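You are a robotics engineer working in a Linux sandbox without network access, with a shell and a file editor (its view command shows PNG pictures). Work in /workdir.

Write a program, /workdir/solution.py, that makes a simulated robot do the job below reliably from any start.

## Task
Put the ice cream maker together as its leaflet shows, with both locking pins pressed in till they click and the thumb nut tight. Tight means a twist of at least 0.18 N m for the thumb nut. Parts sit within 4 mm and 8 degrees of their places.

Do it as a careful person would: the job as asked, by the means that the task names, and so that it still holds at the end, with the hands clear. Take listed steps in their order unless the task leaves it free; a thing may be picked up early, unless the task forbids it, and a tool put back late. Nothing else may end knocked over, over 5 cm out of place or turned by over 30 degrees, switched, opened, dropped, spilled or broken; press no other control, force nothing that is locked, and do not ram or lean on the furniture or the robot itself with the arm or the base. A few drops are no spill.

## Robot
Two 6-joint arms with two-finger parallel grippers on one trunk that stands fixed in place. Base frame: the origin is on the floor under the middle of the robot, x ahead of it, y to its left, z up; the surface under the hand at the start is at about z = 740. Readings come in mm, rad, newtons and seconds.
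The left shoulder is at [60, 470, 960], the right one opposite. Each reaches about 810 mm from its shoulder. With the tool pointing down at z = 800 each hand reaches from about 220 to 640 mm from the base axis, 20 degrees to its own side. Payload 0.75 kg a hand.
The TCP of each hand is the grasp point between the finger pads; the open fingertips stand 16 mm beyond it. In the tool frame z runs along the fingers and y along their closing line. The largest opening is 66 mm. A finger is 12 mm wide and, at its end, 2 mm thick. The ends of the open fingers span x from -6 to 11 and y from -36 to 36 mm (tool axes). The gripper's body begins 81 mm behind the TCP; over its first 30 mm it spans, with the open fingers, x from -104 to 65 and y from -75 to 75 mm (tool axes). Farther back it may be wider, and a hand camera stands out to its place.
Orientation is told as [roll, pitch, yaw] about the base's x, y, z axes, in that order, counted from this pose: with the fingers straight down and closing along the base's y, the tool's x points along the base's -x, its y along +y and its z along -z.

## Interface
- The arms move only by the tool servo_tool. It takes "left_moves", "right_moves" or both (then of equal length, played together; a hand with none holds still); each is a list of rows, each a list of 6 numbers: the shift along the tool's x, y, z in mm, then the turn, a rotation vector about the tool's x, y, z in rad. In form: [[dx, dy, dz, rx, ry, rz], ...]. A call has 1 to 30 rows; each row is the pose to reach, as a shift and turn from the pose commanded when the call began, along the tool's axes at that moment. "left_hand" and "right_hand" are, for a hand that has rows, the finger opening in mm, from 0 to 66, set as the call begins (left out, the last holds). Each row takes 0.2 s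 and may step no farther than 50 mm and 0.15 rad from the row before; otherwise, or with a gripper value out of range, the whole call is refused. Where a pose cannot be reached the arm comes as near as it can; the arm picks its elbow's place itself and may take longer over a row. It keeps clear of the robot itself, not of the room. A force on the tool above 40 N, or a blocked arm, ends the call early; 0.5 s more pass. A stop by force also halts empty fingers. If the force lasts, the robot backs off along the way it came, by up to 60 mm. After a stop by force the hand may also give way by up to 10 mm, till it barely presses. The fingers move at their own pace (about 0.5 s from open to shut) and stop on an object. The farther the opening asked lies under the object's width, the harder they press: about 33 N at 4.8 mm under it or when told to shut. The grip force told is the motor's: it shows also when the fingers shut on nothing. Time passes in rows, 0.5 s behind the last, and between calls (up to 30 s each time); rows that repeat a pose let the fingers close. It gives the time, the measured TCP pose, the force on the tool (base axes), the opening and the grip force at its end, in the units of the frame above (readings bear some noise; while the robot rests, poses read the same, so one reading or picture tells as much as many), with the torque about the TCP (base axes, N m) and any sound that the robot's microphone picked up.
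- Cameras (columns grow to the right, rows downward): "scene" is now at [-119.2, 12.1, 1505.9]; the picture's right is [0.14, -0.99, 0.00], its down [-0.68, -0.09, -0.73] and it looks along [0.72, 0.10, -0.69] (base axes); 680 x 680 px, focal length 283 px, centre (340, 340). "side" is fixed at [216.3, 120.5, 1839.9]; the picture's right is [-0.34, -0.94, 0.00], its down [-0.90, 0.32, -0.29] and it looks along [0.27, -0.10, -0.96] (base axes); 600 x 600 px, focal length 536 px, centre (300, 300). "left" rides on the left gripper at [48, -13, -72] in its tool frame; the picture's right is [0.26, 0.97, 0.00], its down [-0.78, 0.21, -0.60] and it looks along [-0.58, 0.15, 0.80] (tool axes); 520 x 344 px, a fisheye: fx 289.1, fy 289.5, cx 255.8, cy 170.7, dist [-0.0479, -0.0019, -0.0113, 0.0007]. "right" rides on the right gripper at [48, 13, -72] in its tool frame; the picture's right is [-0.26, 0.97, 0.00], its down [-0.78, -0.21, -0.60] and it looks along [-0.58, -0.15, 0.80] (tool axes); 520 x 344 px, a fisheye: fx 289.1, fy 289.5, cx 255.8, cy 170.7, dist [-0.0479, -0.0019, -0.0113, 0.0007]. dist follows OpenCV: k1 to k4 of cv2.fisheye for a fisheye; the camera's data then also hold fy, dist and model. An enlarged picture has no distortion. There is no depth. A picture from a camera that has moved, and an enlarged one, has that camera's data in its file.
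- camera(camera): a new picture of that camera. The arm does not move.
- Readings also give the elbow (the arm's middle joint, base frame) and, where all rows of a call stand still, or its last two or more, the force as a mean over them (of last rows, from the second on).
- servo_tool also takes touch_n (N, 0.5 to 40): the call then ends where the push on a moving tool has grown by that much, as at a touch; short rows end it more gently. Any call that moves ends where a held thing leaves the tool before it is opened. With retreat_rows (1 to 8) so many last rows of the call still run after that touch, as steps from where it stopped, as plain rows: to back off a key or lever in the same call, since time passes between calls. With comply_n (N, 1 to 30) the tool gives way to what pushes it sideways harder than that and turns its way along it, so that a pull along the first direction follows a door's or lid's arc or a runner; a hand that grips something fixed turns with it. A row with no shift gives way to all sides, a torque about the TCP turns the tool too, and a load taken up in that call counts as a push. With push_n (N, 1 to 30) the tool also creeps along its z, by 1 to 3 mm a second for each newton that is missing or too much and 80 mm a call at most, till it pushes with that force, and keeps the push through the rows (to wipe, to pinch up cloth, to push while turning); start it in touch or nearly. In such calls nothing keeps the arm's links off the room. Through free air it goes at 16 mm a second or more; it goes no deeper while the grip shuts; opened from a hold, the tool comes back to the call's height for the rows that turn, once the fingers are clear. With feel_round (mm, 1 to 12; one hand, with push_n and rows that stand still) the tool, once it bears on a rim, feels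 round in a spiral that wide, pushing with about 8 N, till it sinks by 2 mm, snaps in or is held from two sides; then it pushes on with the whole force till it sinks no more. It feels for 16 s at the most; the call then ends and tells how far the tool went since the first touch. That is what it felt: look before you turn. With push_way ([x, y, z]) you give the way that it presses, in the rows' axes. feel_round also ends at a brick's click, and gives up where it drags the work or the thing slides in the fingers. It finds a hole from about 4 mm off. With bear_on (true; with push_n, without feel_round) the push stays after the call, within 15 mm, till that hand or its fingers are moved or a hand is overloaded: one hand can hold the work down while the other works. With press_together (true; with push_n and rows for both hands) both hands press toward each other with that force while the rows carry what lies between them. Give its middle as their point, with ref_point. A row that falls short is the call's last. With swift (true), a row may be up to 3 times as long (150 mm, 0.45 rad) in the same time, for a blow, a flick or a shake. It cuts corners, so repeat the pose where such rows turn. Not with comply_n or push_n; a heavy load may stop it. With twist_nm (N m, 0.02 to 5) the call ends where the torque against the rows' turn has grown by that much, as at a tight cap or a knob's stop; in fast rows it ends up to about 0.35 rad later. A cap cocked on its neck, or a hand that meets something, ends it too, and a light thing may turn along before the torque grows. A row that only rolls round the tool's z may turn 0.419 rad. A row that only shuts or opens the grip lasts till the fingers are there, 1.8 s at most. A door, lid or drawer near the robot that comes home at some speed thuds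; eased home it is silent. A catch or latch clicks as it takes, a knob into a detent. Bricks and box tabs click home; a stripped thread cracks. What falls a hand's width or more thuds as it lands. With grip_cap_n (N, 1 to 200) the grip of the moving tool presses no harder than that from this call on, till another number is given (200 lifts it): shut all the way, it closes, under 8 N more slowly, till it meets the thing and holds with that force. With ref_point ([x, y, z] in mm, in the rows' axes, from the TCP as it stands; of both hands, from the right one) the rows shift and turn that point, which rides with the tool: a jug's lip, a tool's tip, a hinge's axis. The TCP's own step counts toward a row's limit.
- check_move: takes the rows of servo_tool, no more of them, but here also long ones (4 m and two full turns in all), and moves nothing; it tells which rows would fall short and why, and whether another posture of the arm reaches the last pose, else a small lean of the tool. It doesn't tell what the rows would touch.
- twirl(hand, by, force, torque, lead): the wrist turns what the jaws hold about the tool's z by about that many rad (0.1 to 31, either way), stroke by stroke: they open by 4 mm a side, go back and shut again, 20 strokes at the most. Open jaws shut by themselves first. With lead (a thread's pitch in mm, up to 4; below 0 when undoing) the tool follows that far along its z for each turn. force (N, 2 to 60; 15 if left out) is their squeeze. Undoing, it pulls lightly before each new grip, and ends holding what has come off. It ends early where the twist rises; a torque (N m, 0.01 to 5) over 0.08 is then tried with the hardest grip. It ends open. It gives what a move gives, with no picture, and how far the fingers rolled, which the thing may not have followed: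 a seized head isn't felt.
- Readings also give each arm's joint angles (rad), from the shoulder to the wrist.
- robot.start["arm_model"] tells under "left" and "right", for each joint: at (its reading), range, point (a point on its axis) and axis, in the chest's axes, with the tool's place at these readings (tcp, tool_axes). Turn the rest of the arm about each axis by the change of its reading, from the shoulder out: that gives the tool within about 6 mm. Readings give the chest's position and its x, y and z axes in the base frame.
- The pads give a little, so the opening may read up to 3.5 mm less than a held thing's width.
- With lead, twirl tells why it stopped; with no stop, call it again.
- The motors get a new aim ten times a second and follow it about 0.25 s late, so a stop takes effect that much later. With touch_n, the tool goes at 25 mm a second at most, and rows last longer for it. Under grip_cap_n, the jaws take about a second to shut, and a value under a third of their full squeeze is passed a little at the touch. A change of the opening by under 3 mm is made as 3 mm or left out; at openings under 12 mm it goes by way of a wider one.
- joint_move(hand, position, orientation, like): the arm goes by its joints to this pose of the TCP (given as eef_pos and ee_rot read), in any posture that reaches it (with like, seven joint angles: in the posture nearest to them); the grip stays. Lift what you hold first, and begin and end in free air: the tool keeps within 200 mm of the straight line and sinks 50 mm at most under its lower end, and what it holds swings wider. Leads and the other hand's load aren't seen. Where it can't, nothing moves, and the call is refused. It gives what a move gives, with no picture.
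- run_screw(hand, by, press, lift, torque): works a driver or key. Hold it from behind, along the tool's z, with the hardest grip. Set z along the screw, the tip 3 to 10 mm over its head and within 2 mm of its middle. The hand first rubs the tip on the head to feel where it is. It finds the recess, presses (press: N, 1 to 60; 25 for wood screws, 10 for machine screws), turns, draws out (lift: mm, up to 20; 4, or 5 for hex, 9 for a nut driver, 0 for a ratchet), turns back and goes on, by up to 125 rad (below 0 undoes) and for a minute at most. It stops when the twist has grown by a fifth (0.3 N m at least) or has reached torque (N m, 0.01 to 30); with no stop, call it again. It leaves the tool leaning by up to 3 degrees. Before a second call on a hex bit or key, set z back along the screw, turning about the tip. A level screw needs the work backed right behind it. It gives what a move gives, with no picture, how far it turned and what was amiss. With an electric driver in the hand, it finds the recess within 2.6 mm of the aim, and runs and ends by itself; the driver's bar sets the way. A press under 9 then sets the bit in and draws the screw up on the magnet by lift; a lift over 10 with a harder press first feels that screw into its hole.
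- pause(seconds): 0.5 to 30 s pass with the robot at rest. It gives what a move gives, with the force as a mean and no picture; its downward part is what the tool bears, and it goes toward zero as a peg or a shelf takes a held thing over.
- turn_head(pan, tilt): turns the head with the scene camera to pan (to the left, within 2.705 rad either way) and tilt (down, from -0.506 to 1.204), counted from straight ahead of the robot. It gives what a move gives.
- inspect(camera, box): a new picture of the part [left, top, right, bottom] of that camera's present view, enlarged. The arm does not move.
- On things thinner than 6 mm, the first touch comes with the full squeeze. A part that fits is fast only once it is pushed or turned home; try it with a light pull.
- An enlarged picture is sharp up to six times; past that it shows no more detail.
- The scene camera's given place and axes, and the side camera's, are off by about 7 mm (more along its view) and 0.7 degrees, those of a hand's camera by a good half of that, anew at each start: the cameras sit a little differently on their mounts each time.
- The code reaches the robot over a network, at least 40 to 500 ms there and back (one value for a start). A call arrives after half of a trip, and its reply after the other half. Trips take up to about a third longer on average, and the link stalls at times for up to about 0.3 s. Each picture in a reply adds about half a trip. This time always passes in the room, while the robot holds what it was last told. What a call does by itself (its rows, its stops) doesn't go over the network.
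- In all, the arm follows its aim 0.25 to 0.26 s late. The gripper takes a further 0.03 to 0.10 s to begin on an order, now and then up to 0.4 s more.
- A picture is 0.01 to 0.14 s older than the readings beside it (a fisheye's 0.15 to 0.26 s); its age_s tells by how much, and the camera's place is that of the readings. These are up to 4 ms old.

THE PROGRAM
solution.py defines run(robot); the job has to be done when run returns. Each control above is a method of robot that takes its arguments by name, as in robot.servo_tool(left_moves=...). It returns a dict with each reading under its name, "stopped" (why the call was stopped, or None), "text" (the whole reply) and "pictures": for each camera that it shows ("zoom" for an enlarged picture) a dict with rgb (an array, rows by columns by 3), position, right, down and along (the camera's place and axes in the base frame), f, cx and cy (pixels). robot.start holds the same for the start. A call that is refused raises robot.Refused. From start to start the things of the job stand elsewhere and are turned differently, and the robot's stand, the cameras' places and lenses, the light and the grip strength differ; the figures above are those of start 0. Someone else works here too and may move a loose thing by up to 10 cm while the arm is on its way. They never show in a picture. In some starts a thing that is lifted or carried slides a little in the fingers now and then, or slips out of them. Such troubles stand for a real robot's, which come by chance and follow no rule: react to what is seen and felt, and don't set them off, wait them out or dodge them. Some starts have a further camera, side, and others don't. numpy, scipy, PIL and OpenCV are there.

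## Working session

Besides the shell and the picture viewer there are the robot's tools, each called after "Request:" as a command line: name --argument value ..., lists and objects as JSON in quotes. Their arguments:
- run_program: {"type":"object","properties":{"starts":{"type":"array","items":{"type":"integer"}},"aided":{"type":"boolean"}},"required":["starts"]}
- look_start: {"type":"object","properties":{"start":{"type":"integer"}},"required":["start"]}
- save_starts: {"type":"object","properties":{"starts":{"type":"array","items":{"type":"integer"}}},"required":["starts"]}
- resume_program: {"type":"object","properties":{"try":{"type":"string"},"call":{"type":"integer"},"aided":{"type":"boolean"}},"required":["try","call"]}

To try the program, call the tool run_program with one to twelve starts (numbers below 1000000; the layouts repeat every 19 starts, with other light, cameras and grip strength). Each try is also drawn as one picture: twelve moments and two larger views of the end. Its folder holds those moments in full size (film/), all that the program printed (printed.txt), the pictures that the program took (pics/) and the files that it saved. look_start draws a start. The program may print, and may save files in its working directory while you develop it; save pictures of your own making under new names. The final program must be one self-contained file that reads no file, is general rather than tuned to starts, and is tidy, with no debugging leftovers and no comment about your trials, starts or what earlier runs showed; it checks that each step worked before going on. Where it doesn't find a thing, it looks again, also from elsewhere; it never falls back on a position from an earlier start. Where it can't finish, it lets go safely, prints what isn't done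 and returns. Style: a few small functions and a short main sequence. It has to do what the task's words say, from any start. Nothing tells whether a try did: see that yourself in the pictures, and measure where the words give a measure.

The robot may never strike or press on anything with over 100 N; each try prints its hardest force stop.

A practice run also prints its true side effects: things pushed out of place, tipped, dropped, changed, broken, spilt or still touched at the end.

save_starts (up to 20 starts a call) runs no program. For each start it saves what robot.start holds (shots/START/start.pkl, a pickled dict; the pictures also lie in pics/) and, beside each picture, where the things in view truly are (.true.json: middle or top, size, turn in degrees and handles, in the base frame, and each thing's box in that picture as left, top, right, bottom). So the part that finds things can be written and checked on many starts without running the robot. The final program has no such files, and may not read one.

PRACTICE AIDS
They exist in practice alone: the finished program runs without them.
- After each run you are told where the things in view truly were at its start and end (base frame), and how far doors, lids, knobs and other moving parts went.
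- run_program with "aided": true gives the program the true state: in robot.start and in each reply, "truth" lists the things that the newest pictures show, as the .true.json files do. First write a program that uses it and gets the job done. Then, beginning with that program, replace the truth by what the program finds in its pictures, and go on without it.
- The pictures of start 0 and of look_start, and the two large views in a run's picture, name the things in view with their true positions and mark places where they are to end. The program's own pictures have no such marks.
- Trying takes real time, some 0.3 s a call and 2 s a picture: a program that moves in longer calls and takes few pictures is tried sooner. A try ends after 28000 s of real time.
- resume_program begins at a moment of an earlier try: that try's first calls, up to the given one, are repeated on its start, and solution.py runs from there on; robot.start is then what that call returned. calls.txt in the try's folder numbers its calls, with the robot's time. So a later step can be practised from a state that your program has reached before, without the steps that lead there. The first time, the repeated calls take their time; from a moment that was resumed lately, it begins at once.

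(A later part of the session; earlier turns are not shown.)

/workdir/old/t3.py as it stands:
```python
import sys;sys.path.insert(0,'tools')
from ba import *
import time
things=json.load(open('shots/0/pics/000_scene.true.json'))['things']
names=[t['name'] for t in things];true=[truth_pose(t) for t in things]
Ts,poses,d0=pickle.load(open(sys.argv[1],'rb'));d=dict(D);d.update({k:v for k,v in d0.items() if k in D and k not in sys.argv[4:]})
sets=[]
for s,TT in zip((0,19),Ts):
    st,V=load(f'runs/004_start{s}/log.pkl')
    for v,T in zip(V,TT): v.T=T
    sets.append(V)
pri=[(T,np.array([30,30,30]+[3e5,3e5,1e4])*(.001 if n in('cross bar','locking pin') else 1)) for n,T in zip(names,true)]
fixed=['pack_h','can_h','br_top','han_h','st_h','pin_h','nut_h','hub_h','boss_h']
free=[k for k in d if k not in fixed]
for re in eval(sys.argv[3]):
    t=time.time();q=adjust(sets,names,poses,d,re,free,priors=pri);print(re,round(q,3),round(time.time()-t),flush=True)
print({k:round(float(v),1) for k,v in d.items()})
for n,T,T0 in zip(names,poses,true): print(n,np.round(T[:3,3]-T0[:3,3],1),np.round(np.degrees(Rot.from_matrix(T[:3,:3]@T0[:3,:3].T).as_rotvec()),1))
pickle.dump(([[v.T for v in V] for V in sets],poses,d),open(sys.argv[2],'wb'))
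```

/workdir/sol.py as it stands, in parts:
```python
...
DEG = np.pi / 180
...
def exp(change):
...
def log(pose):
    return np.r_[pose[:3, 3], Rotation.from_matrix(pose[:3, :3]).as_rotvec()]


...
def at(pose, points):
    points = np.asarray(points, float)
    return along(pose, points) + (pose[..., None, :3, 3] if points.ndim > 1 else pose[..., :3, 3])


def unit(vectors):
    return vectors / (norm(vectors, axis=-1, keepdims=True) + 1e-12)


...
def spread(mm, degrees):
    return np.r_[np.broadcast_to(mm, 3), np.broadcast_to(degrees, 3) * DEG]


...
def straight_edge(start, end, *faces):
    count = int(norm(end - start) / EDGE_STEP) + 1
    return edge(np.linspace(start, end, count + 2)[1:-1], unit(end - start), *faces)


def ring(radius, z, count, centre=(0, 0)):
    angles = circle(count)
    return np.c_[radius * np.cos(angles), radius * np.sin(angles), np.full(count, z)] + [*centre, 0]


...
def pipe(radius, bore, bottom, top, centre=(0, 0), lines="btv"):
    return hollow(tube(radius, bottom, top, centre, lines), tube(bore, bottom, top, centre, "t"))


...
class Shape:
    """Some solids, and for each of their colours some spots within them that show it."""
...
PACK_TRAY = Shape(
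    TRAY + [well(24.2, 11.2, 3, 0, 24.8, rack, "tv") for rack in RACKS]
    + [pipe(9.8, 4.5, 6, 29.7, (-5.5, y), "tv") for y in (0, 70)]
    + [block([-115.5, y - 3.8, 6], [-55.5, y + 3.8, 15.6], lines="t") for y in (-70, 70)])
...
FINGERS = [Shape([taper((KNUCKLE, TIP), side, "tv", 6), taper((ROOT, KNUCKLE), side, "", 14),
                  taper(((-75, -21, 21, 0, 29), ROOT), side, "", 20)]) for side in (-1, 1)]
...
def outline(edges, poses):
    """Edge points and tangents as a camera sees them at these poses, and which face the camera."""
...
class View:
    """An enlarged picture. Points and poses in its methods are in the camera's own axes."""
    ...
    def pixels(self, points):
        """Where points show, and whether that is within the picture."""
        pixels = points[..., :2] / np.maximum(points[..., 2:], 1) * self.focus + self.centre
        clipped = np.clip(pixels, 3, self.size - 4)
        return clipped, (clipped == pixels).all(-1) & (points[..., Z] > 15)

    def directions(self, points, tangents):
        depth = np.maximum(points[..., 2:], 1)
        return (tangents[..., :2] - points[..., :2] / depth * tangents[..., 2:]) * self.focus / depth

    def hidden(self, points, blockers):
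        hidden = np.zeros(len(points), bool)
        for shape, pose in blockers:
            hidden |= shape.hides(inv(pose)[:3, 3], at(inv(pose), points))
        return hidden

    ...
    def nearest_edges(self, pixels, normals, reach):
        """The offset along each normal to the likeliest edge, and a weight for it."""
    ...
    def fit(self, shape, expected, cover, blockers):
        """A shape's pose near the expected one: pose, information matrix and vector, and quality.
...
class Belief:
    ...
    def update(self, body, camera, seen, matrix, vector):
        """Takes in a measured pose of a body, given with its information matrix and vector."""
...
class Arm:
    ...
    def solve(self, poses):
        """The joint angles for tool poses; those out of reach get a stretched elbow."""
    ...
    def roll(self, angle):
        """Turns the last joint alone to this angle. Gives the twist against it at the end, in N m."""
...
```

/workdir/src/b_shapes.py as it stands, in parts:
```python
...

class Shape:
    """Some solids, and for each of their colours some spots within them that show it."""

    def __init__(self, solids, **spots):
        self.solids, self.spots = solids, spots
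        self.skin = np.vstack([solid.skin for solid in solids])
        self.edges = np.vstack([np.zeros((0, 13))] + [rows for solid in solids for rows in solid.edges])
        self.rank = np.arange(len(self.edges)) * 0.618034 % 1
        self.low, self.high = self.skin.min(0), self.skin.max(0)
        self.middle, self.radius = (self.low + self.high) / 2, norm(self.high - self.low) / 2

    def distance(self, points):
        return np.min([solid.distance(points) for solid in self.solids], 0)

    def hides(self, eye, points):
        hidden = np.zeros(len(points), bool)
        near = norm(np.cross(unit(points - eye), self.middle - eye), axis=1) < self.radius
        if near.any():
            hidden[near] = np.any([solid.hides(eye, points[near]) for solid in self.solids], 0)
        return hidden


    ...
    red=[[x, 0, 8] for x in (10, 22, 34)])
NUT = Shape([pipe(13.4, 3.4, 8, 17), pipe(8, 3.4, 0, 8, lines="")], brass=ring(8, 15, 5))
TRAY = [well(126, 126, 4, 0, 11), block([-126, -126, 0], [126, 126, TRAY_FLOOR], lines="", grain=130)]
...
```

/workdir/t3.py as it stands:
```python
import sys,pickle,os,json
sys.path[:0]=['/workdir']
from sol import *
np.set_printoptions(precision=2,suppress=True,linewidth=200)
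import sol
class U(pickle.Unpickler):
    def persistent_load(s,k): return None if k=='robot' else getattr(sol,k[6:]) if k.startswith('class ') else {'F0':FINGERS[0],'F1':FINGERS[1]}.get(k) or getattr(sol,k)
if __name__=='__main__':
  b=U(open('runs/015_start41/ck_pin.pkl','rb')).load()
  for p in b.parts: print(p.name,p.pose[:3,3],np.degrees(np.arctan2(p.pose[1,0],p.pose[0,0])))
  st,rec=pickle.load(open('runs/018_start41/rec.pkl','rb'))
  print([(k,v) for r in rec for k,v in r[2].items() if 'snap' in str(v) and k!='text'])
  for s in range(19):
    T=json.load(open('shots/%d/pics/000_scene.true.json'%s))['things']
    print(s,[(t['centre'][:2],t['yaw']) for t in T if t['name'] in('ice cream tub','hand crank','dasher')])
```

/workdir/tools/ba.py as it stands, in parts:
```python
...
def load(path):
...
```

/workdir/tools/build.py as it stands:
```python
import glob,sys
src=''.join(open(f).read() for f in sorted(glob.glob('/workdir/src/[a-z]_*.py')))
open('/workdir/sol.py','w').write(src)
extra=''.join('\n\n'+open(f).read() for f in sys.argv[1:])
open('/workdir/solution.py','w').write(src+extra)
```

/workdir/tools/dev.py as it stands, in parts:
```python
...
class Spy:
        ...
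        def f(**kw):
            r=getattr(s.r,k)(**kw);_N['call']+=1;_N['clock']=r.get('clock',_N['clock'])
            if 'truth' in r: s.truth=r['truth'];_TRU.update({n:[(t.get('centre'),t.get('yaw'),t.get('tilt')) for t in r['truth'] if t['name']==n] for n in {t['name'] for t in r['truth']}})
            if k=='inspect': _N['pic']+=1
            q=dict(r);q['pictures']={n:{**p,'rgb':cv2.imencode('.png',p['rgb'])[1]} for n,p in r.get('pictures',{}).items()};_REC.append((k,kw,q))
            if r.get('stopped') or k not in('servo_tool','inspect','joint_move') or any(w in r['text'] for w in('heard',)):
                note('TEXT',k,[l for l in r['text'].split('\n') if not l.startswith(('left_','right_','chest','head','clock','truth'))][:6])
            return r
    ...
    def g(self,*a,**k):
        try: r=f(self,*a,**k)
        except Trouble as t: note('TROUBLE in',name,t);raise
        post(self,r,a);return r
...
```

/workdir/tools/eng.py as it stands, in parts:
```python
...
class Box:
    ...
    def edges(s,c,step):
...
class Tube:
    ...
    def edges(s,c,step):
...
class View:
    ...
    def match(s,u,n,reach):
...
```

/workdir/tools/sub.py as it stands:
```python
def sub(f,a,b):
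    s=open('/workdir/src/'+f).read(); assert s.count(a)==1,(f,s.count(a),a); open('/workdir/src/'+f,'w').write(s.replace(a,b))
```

View /tmp/a.png

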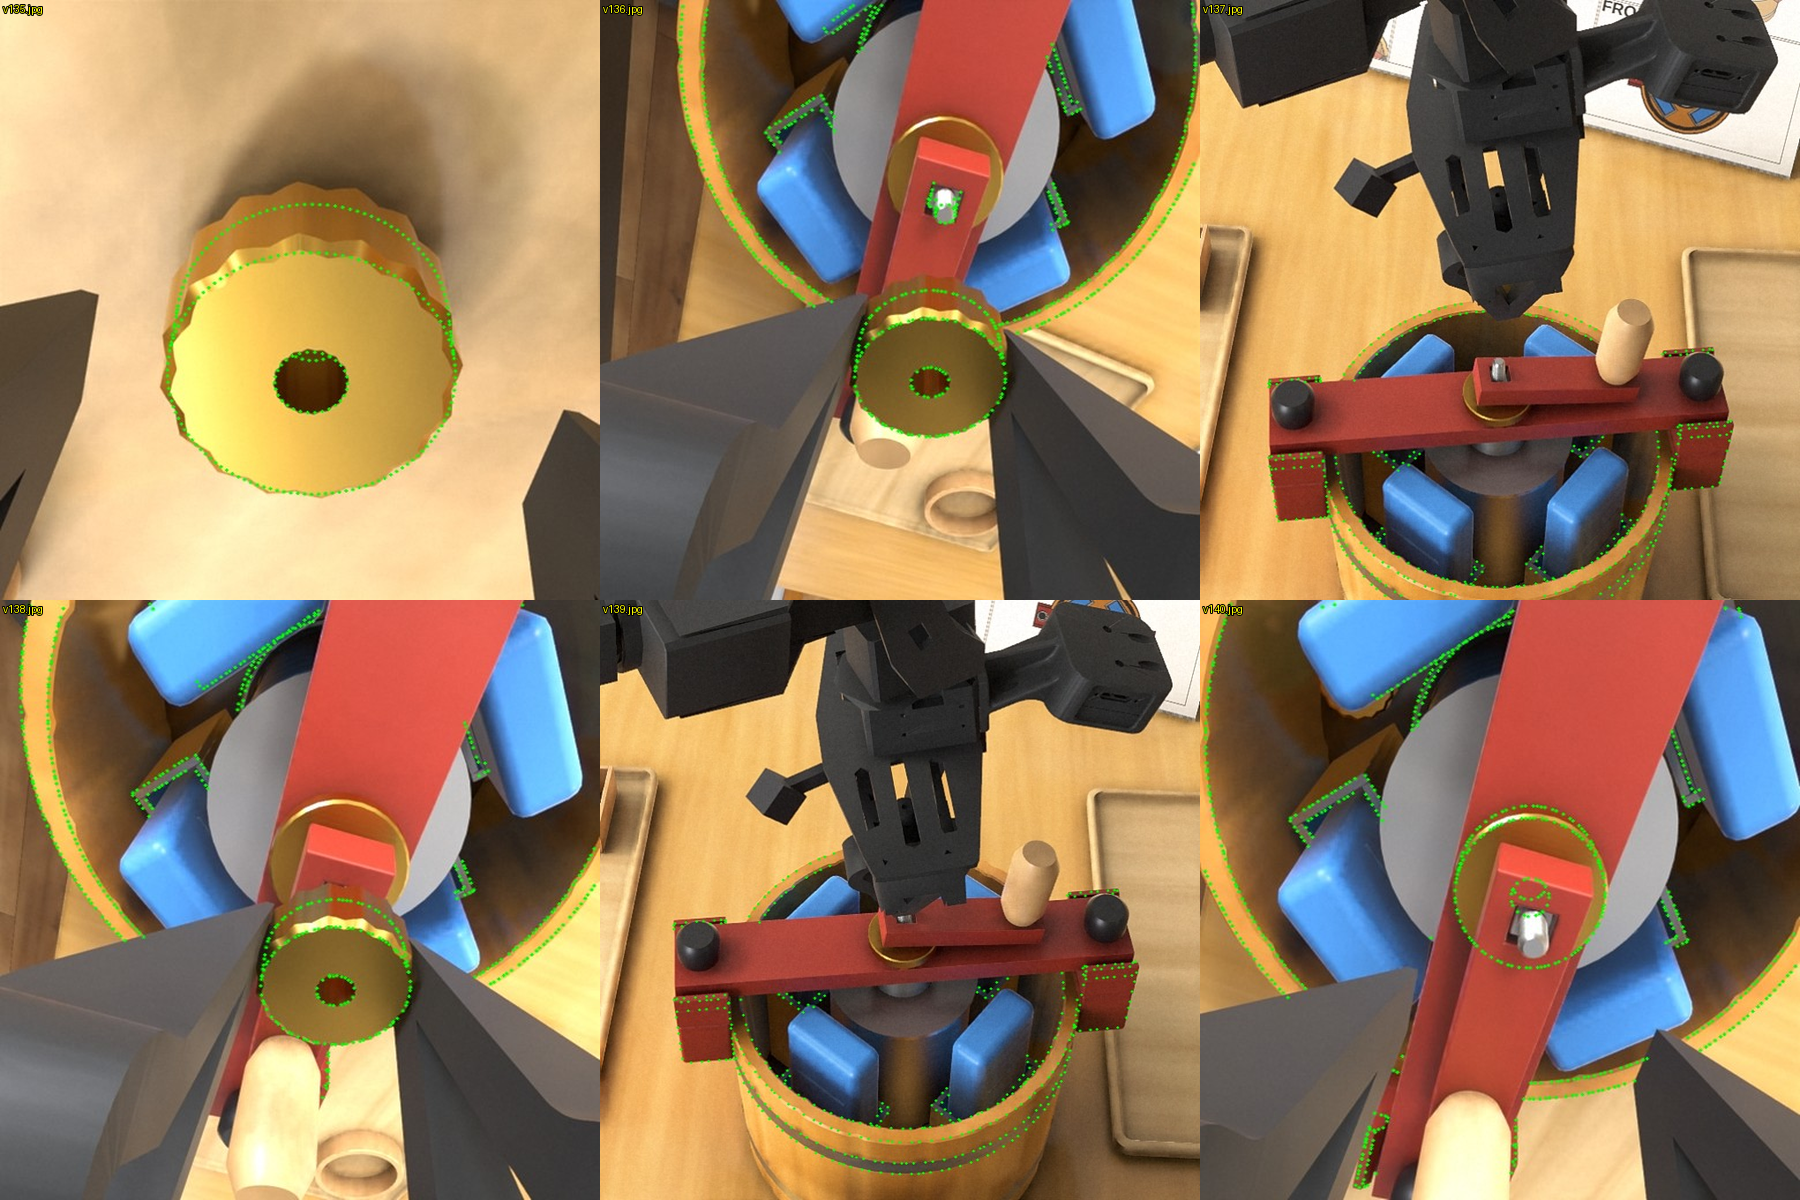

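```bash
cd /workdir && ls runs/035_start154/pics | sed -n '1,4p;130,140p'; ls tools; cat tools/redo2.py | head -40
```

```text
000_left.json
000_left.png
000_right.json
000_right.png
231_zoom.png
234_zoom.json
234_zoom.png
236_zoom.json
236_zoom.png
245_zoom.json
245_zoom.png
246_zoom.json
246_zoom.png
248_zoom.json
248_zoom.png
ba.py
base.py
both.sh
build.py
dbg.py
dev.py
dims.py
eng.py
kin.py
models.py
mont.py
redo.py
redo2.py
replay.py
sh.sh
stock.py
sub.py
import sys,glob,pickle,time,re;sys.path[:0]=['/workdir/tools','/workdir']
import sol
from sol import *
from t3 import U
TN={PIN:'locking pin',NUT:'thumb nut'}
for run in sys.argv[1:]:
    cks=sorted(glob.glob(run+'/ck_1[0-3]_*.pkl'),key=lambda f:int(f[:-4].split('_')[-1]))
    b=U(open(cks[0],'rb')).load();last=int(cks[0][:-4].split('_')[-1])
    st,rec=pickle.load(open(run+'/rec.pkl','rb'))
    cams=[e for e in b.belief.estimates if isinstance(e,Body) and e.name in('left','right') and e.shape is None and e.parent is None]
    cam={i:cams.pop(0) for i,(k,kw,r) in enumerate(rec[:last]) if k=='inspect' and kw['box']==WIDE}
    calls=sorted({int(l[1:].split()[0]) for l in open(run+'/log.txt') if 'detect locking pin 5' in l})
    for n in [n for n in calls if n<last][1:2]:
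        idx=[i for i in range(n) if rec[i][0]=='inspect'][-5:];V=[]
        for i in idx:
            p=rec[i][2]['pictures']['zoom'];p={**p,'rgb':cv2.imdecode(p['rgb'],1)}
            v=View(p,cam.get(i,b.scene));a=b.arms[0]
            if i in cam: v.blockers=[(f.shape,inv(a.camera.pose)@f.pose@shift(y=s*(66-a.opening)/2)) for s,f in zip((-1,1),a.fingers)]
            V.append(v)
        T=[t for i in idx for t in rec[i][2]['truth']]
        tray=b.loose(PACK_TRAY)[0];off=tray.pose[:3,3]+[0,0,15]-[t for t in T if t['name']=='ice pack tray'][0]['centre']
        out=[]
        for rep in range(2):
          known=[p for p in b.parts if p.shape not in TN]
          for s in (NUT,PIN,PIN):
            pose,sup=detect(V,s,TILTS[s],known);m=at(pose,s.middle)-off
            known.append(Body(b.belief,'x',s,None,pose))
            t=min([t for t in T if t['name']==TN[s]],key=lambda t:norm(m-t['centre']))
            e=norm(m-t['centre']);dt=np.degrees(np.arccos(pose[2,2]))-t['tilt']
            out.append('%s%.2f e%.0f t%.0f'%('BAD ' if e>8 or abs(dt)>20 else '',sup/5,e,dt))
        print(run[-3:],out,flush=True)
```

```bash
cd /workdir && cat > /tmp/nutpics.py <<'EOF'
import pickle,cv2,re,glob,numpy as np
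out=[];data=[]
for d in sorted(glob.glob('runs/035_start*')):
    L=[re.match(r'\[(\d+) .*pic (\d+) left f(\d+) thumb nut ([\d.]+)',l) for l in open(d+'/log.txt')]
    L=[(int(m.group(1)),int(m.group(2)),int(m.group(3))) for m in L if m]
    if not L: continue
    st,rec=pickle.load(open(d+'/rec.pkl','rb'));pics=[r for k,kw,r in rec if k=='inspect']
    TR=pickle.load(open(d+'/tracks.pkl','rb'))
    for t in TR:
        if t[2]=='NUT':
            p=pics[t[0]-1]['pictures']['zoom'];data.append((d[-3:],t,p))
pickle.dump(data,open('/tmp/nut.pkl','wb'))
big=[x for x in data if x[2]['f']/np.linalg.norm(x[1][4][:3,3])>8.5]
print(len(data),len(big))
ims=[]
for s,t,p in big[:6]:
    im=cv2.imdecode(p['rgb'],1)[...,::-1];c=(t[4]@[0,0,12,1])[:3];u=c[:2]/c[2]*p['f']+[p['cx'],p['cy']];r=int(19*p['f']/c[2])
    ims.append(cv2.resize(cv2.getRectSubPix(np.ascontiguousarray(im),(2*r,2*r),tuple(u)),(560,560),interpolation=cv2.INTER_CUBIC))
cv2.imwrite('/tmp/a.png',np.vstack([np.hstack(ims[:3]),np.hstack(ims[3:6])]))
EOF
python3 /tmp/nutpics.py
```

```text
236 3Traceback (most recent call last):
  File "/tmp/nutpics.py", line 19, in <module>
    cv2.imwrite('/tmp/a.png',np.vstack([np.hstack(ims[:3]),np.hstack(ims[3:6])]))
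                                                           ~~~~~~~~~^^^^^^^^^^
    return _nx.concatenate(arrs, 1, dtype=dtype, casting=casting)
           ~~~~~~~~~~~~~~~^^^^^^^^^^^^^^^^^^^^^^^^^^^^^^^^^^^^^^^
ValueError: need at least one array to concatenate
```

View /tmp/a.png

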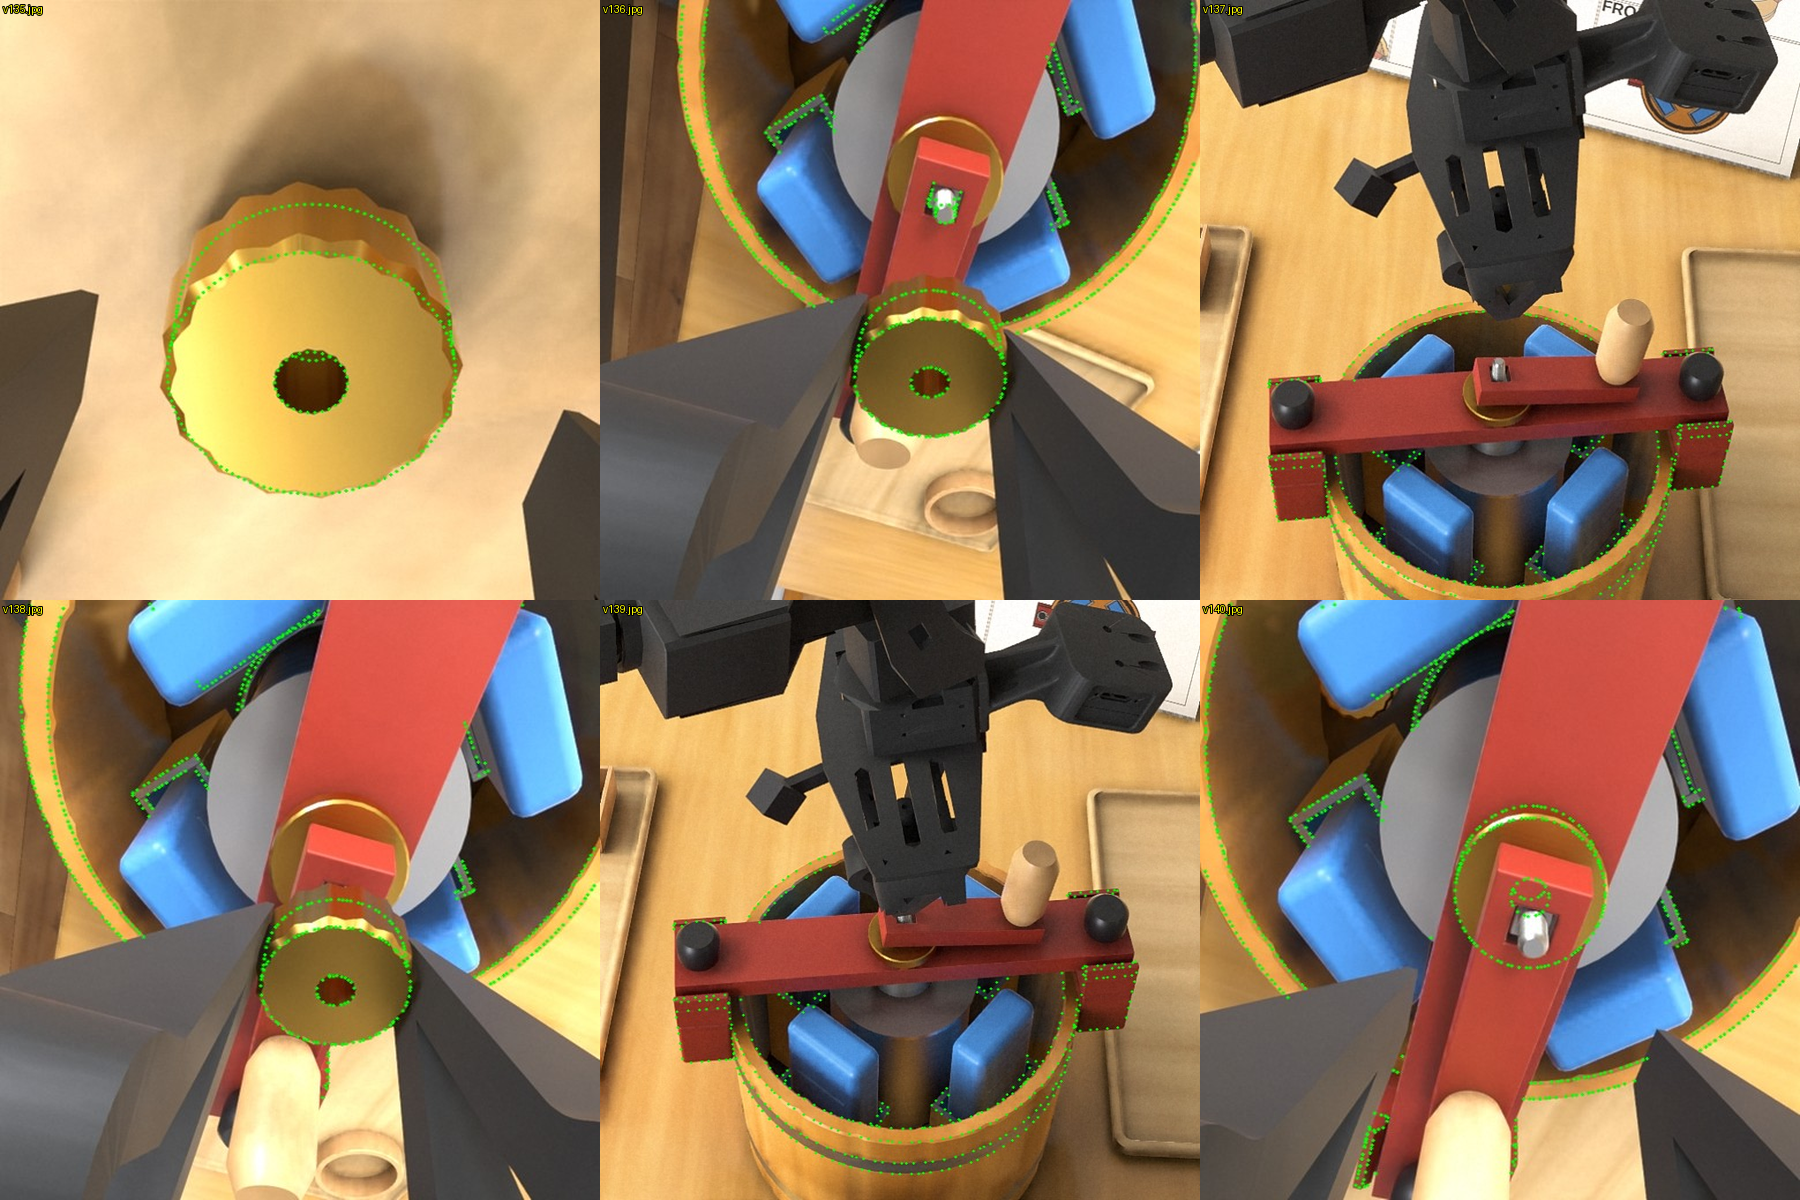

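```bash
cd /workdir && cat > /tmp/nutpics2.py <<'EOF'
import pickle,cv2,numpy as np
data=pickle.load(open('/tmp/nut.pkl','rb'))
data.sort(key=lambda x:-x[2]['f']/np.linalg.norm(x[1][4][:3,3]))
ims=[];seen=set()
for s,t,p in data:
    if s in seen: continue
    seen.add(s)
    im=cv2.imdecode(p['rgb'],1)[...,::-1];c=(t[4]@[0,0,10,1])[:3];u=c[:2]/c[2]*p['f']+[p['cx'],p['cy']];r=int(19*p['f']/c[2])
    print(s,t[0],t[1],r,im.shape,c.round())
    ims.append(cv2.resize(cv2.getRectSubPix(np.ascontiguousarray(im),(2*r,2*r),tuple(u)),(500,500),interpolation=cv2.INTER_CUBIC))
cv2.imwrite('/tmp/a.png',np.vstack([np.hstack(ims[:3]),np.hstack(ims[3:6])]))
EOF
python3 /tmp/nutpics2.py
```

```text
158 154 left 182 (520, 520, 3) [  2. -23. 112.]
166 184 left 174 (520, 520, 3) [ -2. -29. 115.]
155 186 left 179 (520, 520, 3) [ -1. -23. 104.]
153 131 left 170 (520, 520, 3) [  5. -23. 121.]
154 135 left 168 (520, 520, 3) [  0. -22. 118.]
161 143 left 161 (520, 520, 3) [ -2. -21. 110.]
164 128 left 162 (520, 520, 3) [  6. -24. 106.]
162 150 left 147 (520, 520, 3) [ -4. -25. 114.]
165 127 left 146 (520, 520, 3) [  4. -23. 113.]
157 186 left 147 (520, 520, 3) [ -4. -26. 109.]
159 8 scene 23 (680, 680, 3) [-232.   55.  952.]
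160 8 scene 22 (680, 680, 3) [-420.  -72.  952.]
```

View /tmp/a.png

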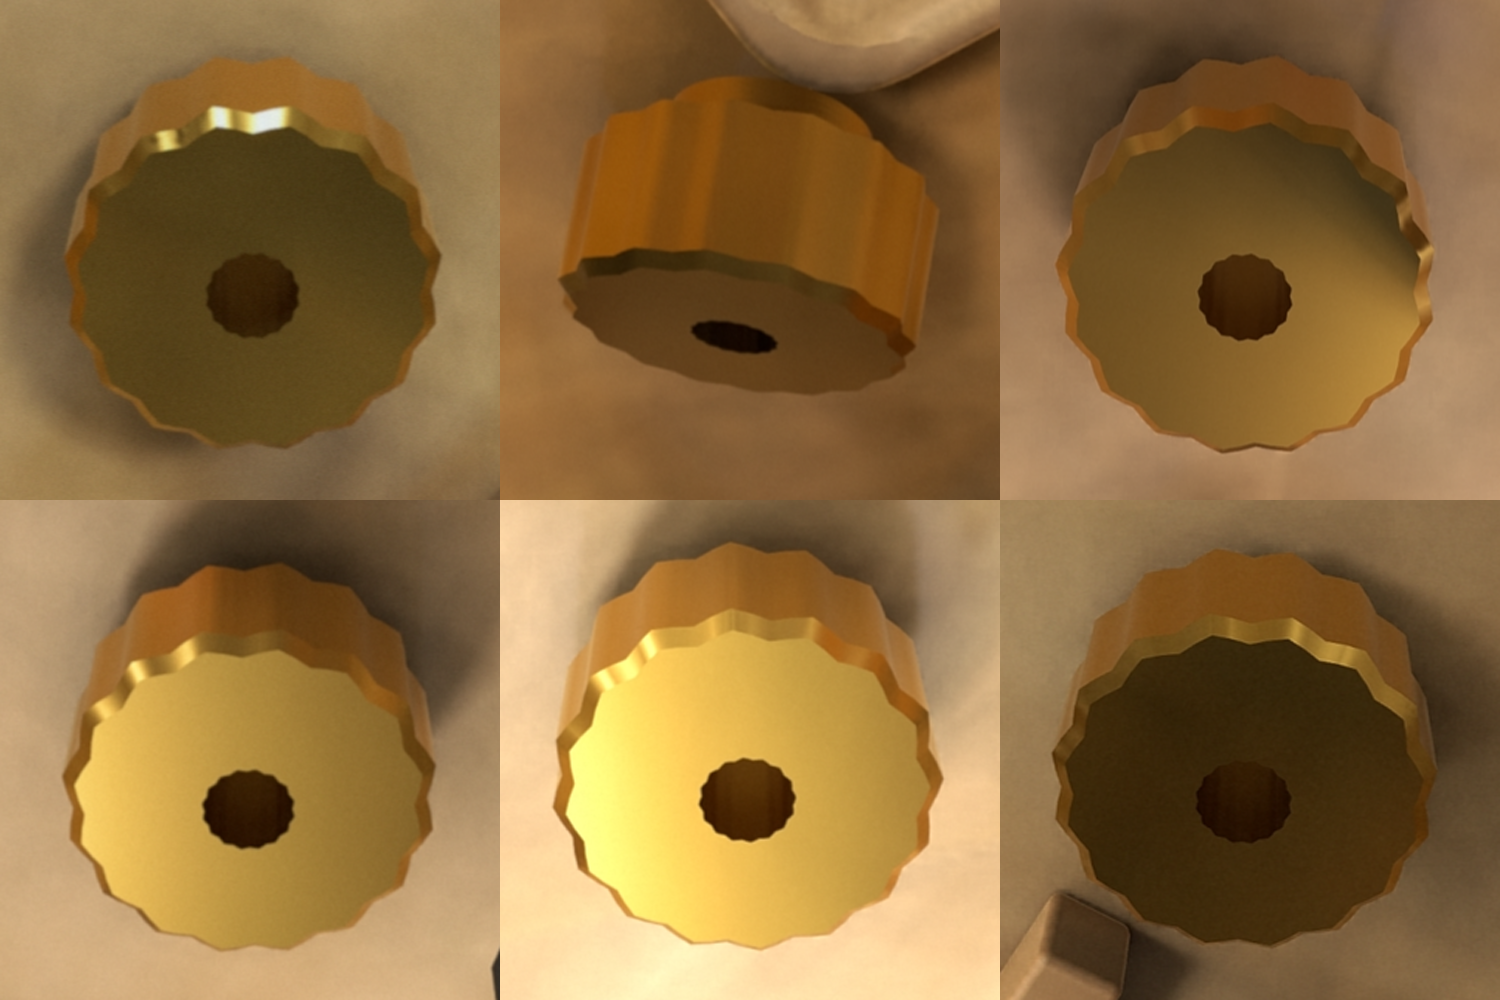

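```bash
cd /workdir && python3 - <<'EOF'
import pickle
for s in (154,158,155):
    st,rec=pickle.load(open('runs/035_start%d/rec.pkl'%s,'rb'))
    print([t for t in st['truth'] if t['name']=='thumb nut'][:1])
print({k:[(j.get('range')) for j in v['joints']] if 'joints' in v else v.keys() for k,v in st['arm_model'].items() if k=='left'})
EOF
sed -n 1,40p tools/dims.py
```

```text
[{'name': 'thumb nut', 'centre': [396.0, 252.0, 754.0], 'size': [27.0, 26.0, 17.0], 'yaw': 171.0, 'tilt': 0, 'foot_top_z': [746.0, 763.0]}]
[{'name': 'thumb nut', 'centre': [493.0, 229.0, 754.0], 'size': [27.0, 26.0, 17.0], 'yaw': 3.0, 'tilt': 0, 'foot_top_z': [746.0, 763.0]}]
[{'name': 'thumb nut', 'centre': [438.0, 262.0, 754.0], 'size': [27.0, 26.0, 17.0], 'yaw': 91.0, 'tilt': 0, 'foot_top_z': [746.0, 763.0]}]
{'left': dict_keys(['at', 'range', 'point', 'axis', 'slides', 'tcp', 'tool_axes'])}
import sys,pickle,numpy as np,collections
np.set_printoptions(precision=1,suppress=True,linewidth=200)
D=collections.defaultdict(list)
for f in sys.argv[2:]:
    for name,cam,gid,E,pull,off,w,P in pickle.load(open(f,'rb')):
        if name not in sys.argv[1].split(','): continue
        for g in set(map(tuple,gid)):
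            m=(gid==g).all(1);e=E[m]
            if e[0,12]>0:
                A=np.c_[(pull[m]*(P[m]-e[:,:3])).sum(1)/e[0,12],np.zeros(m.sum())]
            else: A=np.c_[(pull[m]*e[:,6:9]).sum(1),(pull[m]*e[:,9:12]).sum(1)]
            D[(name,)+g].append((A,off[m],w[m],e))
for k in sorted(D):
    A,o,w,e=[np.concatenate([d[i] for d in D[k]]) for i in range(4)]
    if w.sum()<40: continue
    x=np.zeros(2)
    for s in(4,3,2,1.5,1,1,1):
        W=w/(1+((o-A@x)/s)**2)**2;H=A.T*W@A;x=np.linalg.solve(H+.5*np.eye(2),A.T@(W*o))
    sd=np.sqrt(np.diag(np.linalg.inv(H/20+1e-3*np.eye(2))))
    print(k[0],int(k[1]),int(k[2]),'at',e[0,:3],'a',e[0,6:9],'b',e[0,9:12],'r',e[0,12],'d %.2f %.2f'%tuple(x),'sd %.1f %.1f'%tuple(sd),'inl %.2f n %d'%(W.sum()/len(W),len(W)))
```

```bash
cd /workdir && cat > /tmp/nutfit.py <<'EOF'
import sys,pickle;sys.path[:0]=['/workdir']
from sol import *
import sol
np.set_printoptions(precision=2,suppress=True,linewidth=200)
SH={k:v for k,v in vars(sol).items() if isinstance(v,Shape)};SH.update(F0=FINGERS[0],F1=FINGERS[1])
def star(radius,valley,z,below,above):
    corners=ring(radius,0,32)*np.resize([1,valley],32)[:,None]+[0,0,z];out=[]
    for a,b in zip(corners,np.roll(corners,-1,0)):
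        n=unit(np.cross(b-a,[0,0,1]))
        out.append(straight_edge(a,b,*[n*np.cos(t)+[0,0,np.sin(t)] for t in(below,above)]))
    return out
def nut(p):
    R,v,cr,cz,zb,h=p
    s=pipe(12.6,h,zb,17,lines="")
    s.edges+=star(R,v,zb,-np.pi/2,0)+star(R,v,17-cz,0,np.pi/4)+star(R-cr,v,17,np.pi/4,np.pi/2)
    return Shape([s,pipe(8,h,0,zb,lines="b")],brass=ring(8,15,5))
data=pickle.load(open('/tmp/nut.pkl','rb'))
V=[]
for s,t,p in data:
    if t[1]=='left' and p['f']/norm(t[4][:3,3])>3.5 and t[3]>.5:
        v=View({**p,'rgb':cv2.imdecode(p['rgb'],1)},None);V.append([s,t,v,t[4],[(SH[a],c) for a,c in t[5]]])
print(len(V))
if __name__=='__main__':
  p=np.array([14,.95,.8,.8,5,3.4])
  C=np.diag(spread(2.5,[4,4,9])**2)
  V=[x for x in V if x[2].focus/norm(x[3][:3,3])>5.5];print(len(V))
  for it in range(4):
    N=nut(p);H=np.zeros((6,6));g=np.zeros(6);Q=[];zs=[]
    for x in V:
        s,t,v,pose,B=x
        best=max((v.fit(N,pose,C if it<2 else C/9,B) for _ in range(2 if it==0 else 1)),key=lambda r:r[3] or 0);x[3]=pose=best[0];Q.append(best[3] or 0)
        if Q[-1]<.55: continue
        tray=[c for a,c in B if a is PACK_TRAY][0];loc=inv(tray)@pose
        if abs(loc[2,3]-6)<6 and abs(loc[:2,3]).max()<125: zs.append((loc[2,3]-6,(inv(tray)[2,3]-6)))
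        # numeric jacobian
        pts,tan,shown=outline(N.edges,pose);ok=shown&v.pixels(pts)[1]&~v.hidden(pts,[(N,pose)])&~v.hidden(pts-3*unit(pts),B)&(N.edges[:,12]==0)
        nor=unit(v.directions(pts,tan))[:,::-1]*[-1,1];u=v.pixels(pts)[0];off,f=v.nearest_edges(u[ok],nor[ok],2.5)
        J=[]
        for k in range(6):
            q=p.copy();q[k]+=1e-3;E=nut(q).edges if x is V[0] or 1 else 0
            J.append(((v.pixels(at(pose,E[:,:3]))[0]-v.pixels(at(pose,N.edges[:,:3]))[0])*nor).sum(1)[ok]/1e-3 if len(E)==len(N.edges) else 0*off)
        for k in range(6): J.append(((v.pixels(at(pose@exp(np.eye(6)[k]*1e-4),N.edges[:,:3]))[0]-v.pixels(at(pose,N.edges[:,:3]))[0])*nor).sum(1)[ok]/1e-4)
        J=np.array(J).T;w=f/(1+(off/2)**2)**2;A=J.T*w@J;b=J.T@(w*off);S=A[:6,6:]@inv(A[6:,6:]+1e-6*np.eye(6))
        H+=A[:6,:6]-S@A[6:,:6];g+=b[:6]-S@b[6:]
    p[1:]+=1.3*np.linalg.solve(H[1:,1:]+1e-3*np.eye(5),g[1:]);zs=np.array(zs)
    print(it,'q',np.mean(Q).round(2),np.sort(Q)[:4],'p',p.round(3),'z err',zs[:,0].mean().round(2),zs[:,0].std().round(2),'cam h',zs[:,1].mean().round(),len(zs),flush=True)
EOF
python3 /tmp/nutfit.py
```

```text
81
11
0 q 0.94 [0.9  0.91 0.92 0.92] p [14.    0.94  1.07  1.11  4.89  3.31] z err -0.63 0.32 cam h 113.0 8
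1 q 0.96 [0.93 0.94 0.95 0.96] p [14.    0.94  1.03  1.04  4.91  3.33] z err 0.43 0.3 cam h 113.0 8
2 q 0.96 [0.93 0.94 0.95 0.96] p [14.    0.94  1.04  1.05  4.9   3.32] z err 0.27 0.31 cam h 113.0 8
3 q 0.96 [0.93 0.94 0.95 0.96] p [14.    0.94  1.04  1.05  4.91  3.33] z err 0.29 0.31 cam h 113.0 8
```

```bash
cd /workdir && cp -r src old/src_035 && cat > /tmp/ed.py <<'EOF'
import sys; sys.path.insert(0,'tools')
from sub import sub
sub('b_shapes.py','''class Shape:
''','''def fluted(solid, *rims):
    """Gives a solid rims with 16 lobes; each is a radius, a height and the slopes of the faces that meet there."""
    for radius, z, *slopes in rims:
        corners = ring(radius, 0, 32) * np.resize([1, 0.94], (32, 1)) + [0, 0, z]
        for start, end in zip(corners, np.roll(corners, -1, 0)):
            out = unit(np.cross(end - start, [0, 0, 1]))
            faces = (out * np.cos(slope * DEG) + [0, 0, np.sin(slope * DEG)] for slope in slopes)
            solid.edges.append(straight_edge(start, end, *faces))
    return solid


class Shape:
''')
sub('b_shapes.py','''NUT = Shape([pipe(13.4, 3.4, 8, 17), pipe(8, 3.4, 0, 8, lines="")], brass=ring(8, 15, 5))''',
'''NUT = Shape([fluted(pipe(13, 3.33, 4.9, 17, lines=""), (14, 4.9, -90, 0), (14, 16, 0, 45), (13, 17, 45, 90)),
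             pipe(8, 3.33, 0, 4.9, lines="")], brass=ring(8, 15, 5))''')
EOF
python3 /tmp/ed.py && python3 tools/build.py && cat > /tmp/nut2.py <<'EOF'
import sys;sys.argv=['x'];sys.path.insert(0,'/tmp')
from nutfit import *
last=None
for s,t,v,pose,B in V:
    r=v.fit(NUT,pose,np.diag(spread(2,[3,3,6])**2),B)
    d=(r[0]-pose)[:3,3]@unit(pose[:3,3])
    print(('\n'+s+': ' if s!=last else '')+'%.2f>%.2f(%+.1f)'%(t[3],r[3] or 0,d),end=' ');last=s
EOF
python3 /tmp/nut2.py; echo; (python3 tools/redo2.py runs/035_start15[3478] & python3 tools/redo2.py runs/035_start16[2456] runs/035_start155; wait)
```

```text
81

153: 0.59>0.90(+1.9) 0.63>0.97(+1.7) 0.58>0.92(+0.9) 0.60>0.91(+0.4) 0.61>0.94(+2.0) 0.62>0.88(+0.6) 0.62>0.83(+1.3) 
154: 0.57>0.96(-1.5) 0.60>0.96(-2.3) 0.61>0.95(-4.9) 0.61>0.90(-5.1) 0.62>0.33(-2.5) 
155: 0.64>0.94(+1.0) 0.67>0.94(+1.8) 0.63>0.95(+1.9) 0.58>0.95(+2.1) 0.65>0.91(+1.7) 0.56>0.87(+0.5) 0.69>0.86(+2.1) 0.59>0.88(-0.9) 
157: 0.56>0.88(-0.6) 0.71>0.96(+1.3) 0.73>0.82(+0.6) 0.66>0.82(+0.5) 0.68>0.93(+0.6) 0.63>0.84(+0.4) 0.69>0.84(+1.0) 
158: 0.57>0.89(+1.0) 0.62>0.93(+1.6) 0.53>0.89(+2.4) 0.59>0.90(+2.3) 0.50>0.90(+1.8) 0.58>0.85(-0.5) 0.69>0.83(+0.9) 0.62>0.87(+0.6) 0.54>0.89(-1.0) 
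161: 0.57>0.97(-1.1) 0.60>0.99(-0.6) 0.60>0.95(+2.0) 0.62>0.93(+2.1) 0.67>0.93(+2.2) 0.69>0.88(+1.8) 0.68>0.93(+1.6) 
162: 0.63>0.96(+1.1) 0.64>0.97(+1.3) 0.61>0.93(+2.1) 0.61>0.95(+1.8) 0.66>0.90(+1.0) 0.66>0.86(+0.6) 0.64>0.93(+0.8) 
164: 0.61>0.92(+0.3) 0.61>0.96(+1.0) 0.62>0.94(+2.5) 0.62>0.93(+2.5) 0.62>0.95(+2.3) 0.62>0.91(+1.4) 0.71>0.87(+2.0) 0.66>0.85(+1.9) 0.68>0.88(+1.0) 0.72>0.84(+0.9) 0.69>0.87(+1.3) 0.71>0.86(+0.7) 0.70>0.86(+1.0) 0.69>0.87(+1.1) 
165: 0.71>0.96(+2.5) 0.66>0.99(+2.3) 0.59>0.90(+2.4) 0.54>0.90(+2.3) 0.72>0.92(+1.9) 0.68>0.85(+1.3) 0.60>0.89(+2.5) 0.72>0.90(+1.9) 0.64>0.85(+0.3) 
166: 0.57>0.97(+2.5) 0.60>0.97(+2.7) 0.79>0.82(+5.8) 0.70>0.93(+1.5) 0.58>0.90(+0.8) 0.53>0.79(+0.3) 0.59>0.78(+3.0) 0.63>0.81(+1.8) 
162 ['0.50 e3 t6', '0.78 e2 t-6', '0.72 e1 t0', '0.50 e4 t11', '0.70 e1 t3', '0.75 e1 t-1']
153 ['0.51 e1 t5', '0.52 e3 t-10', '0.67 e4 t-1', '0.54 e2 t4', '0.49 e4 t-12', '0.64 e5 t-1']
164 ['0.53 e2 t5', '0.64 e0 t7', '0.68 e1 t-3', '0.57 e1 t6', '0.67 e2 t-0', '0.60 e1 t-7']
154 ['0.48 e2 t4', '0.60 e1 t-0', '0.48 e3 t-2', '0.44 e2 t9', '0.63 e2 t3', '0.50 e2 t1']
165 ['0.64 e3 t5', '0.47 e4 t-6', '0.53 e3 t-4', '0.64 e4 t7', '0.53 e3 t-9', '0.52 e3 t-8']
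157 ['0.36 e2 t2', '0.68 e2 t0', '0.79 e1 t-9', '0.38 e1 t1', '0.78 e1 t-3', '0.67 e1 t-5']
166 ['0.38 e1 t3', '0.92 e1 t-4', '0.70 e1 t0', '0.38 e1 t4', '0.89 e2 t-4', '0.69 e1 t-3']
158 ['0.46 e2 t2', '0.62 e3 t-1', '0.54 e5 t9', '0.47 e3 t5', '0.65 e3 t2', '0.66 e2 t-10']
155 ['0.58 e2 t6', '0.68 e3 t1', '0.62 e3 t-2', '0.53 e2 t10', '0.68 e1 t1', '0.65 e3 t0']
```

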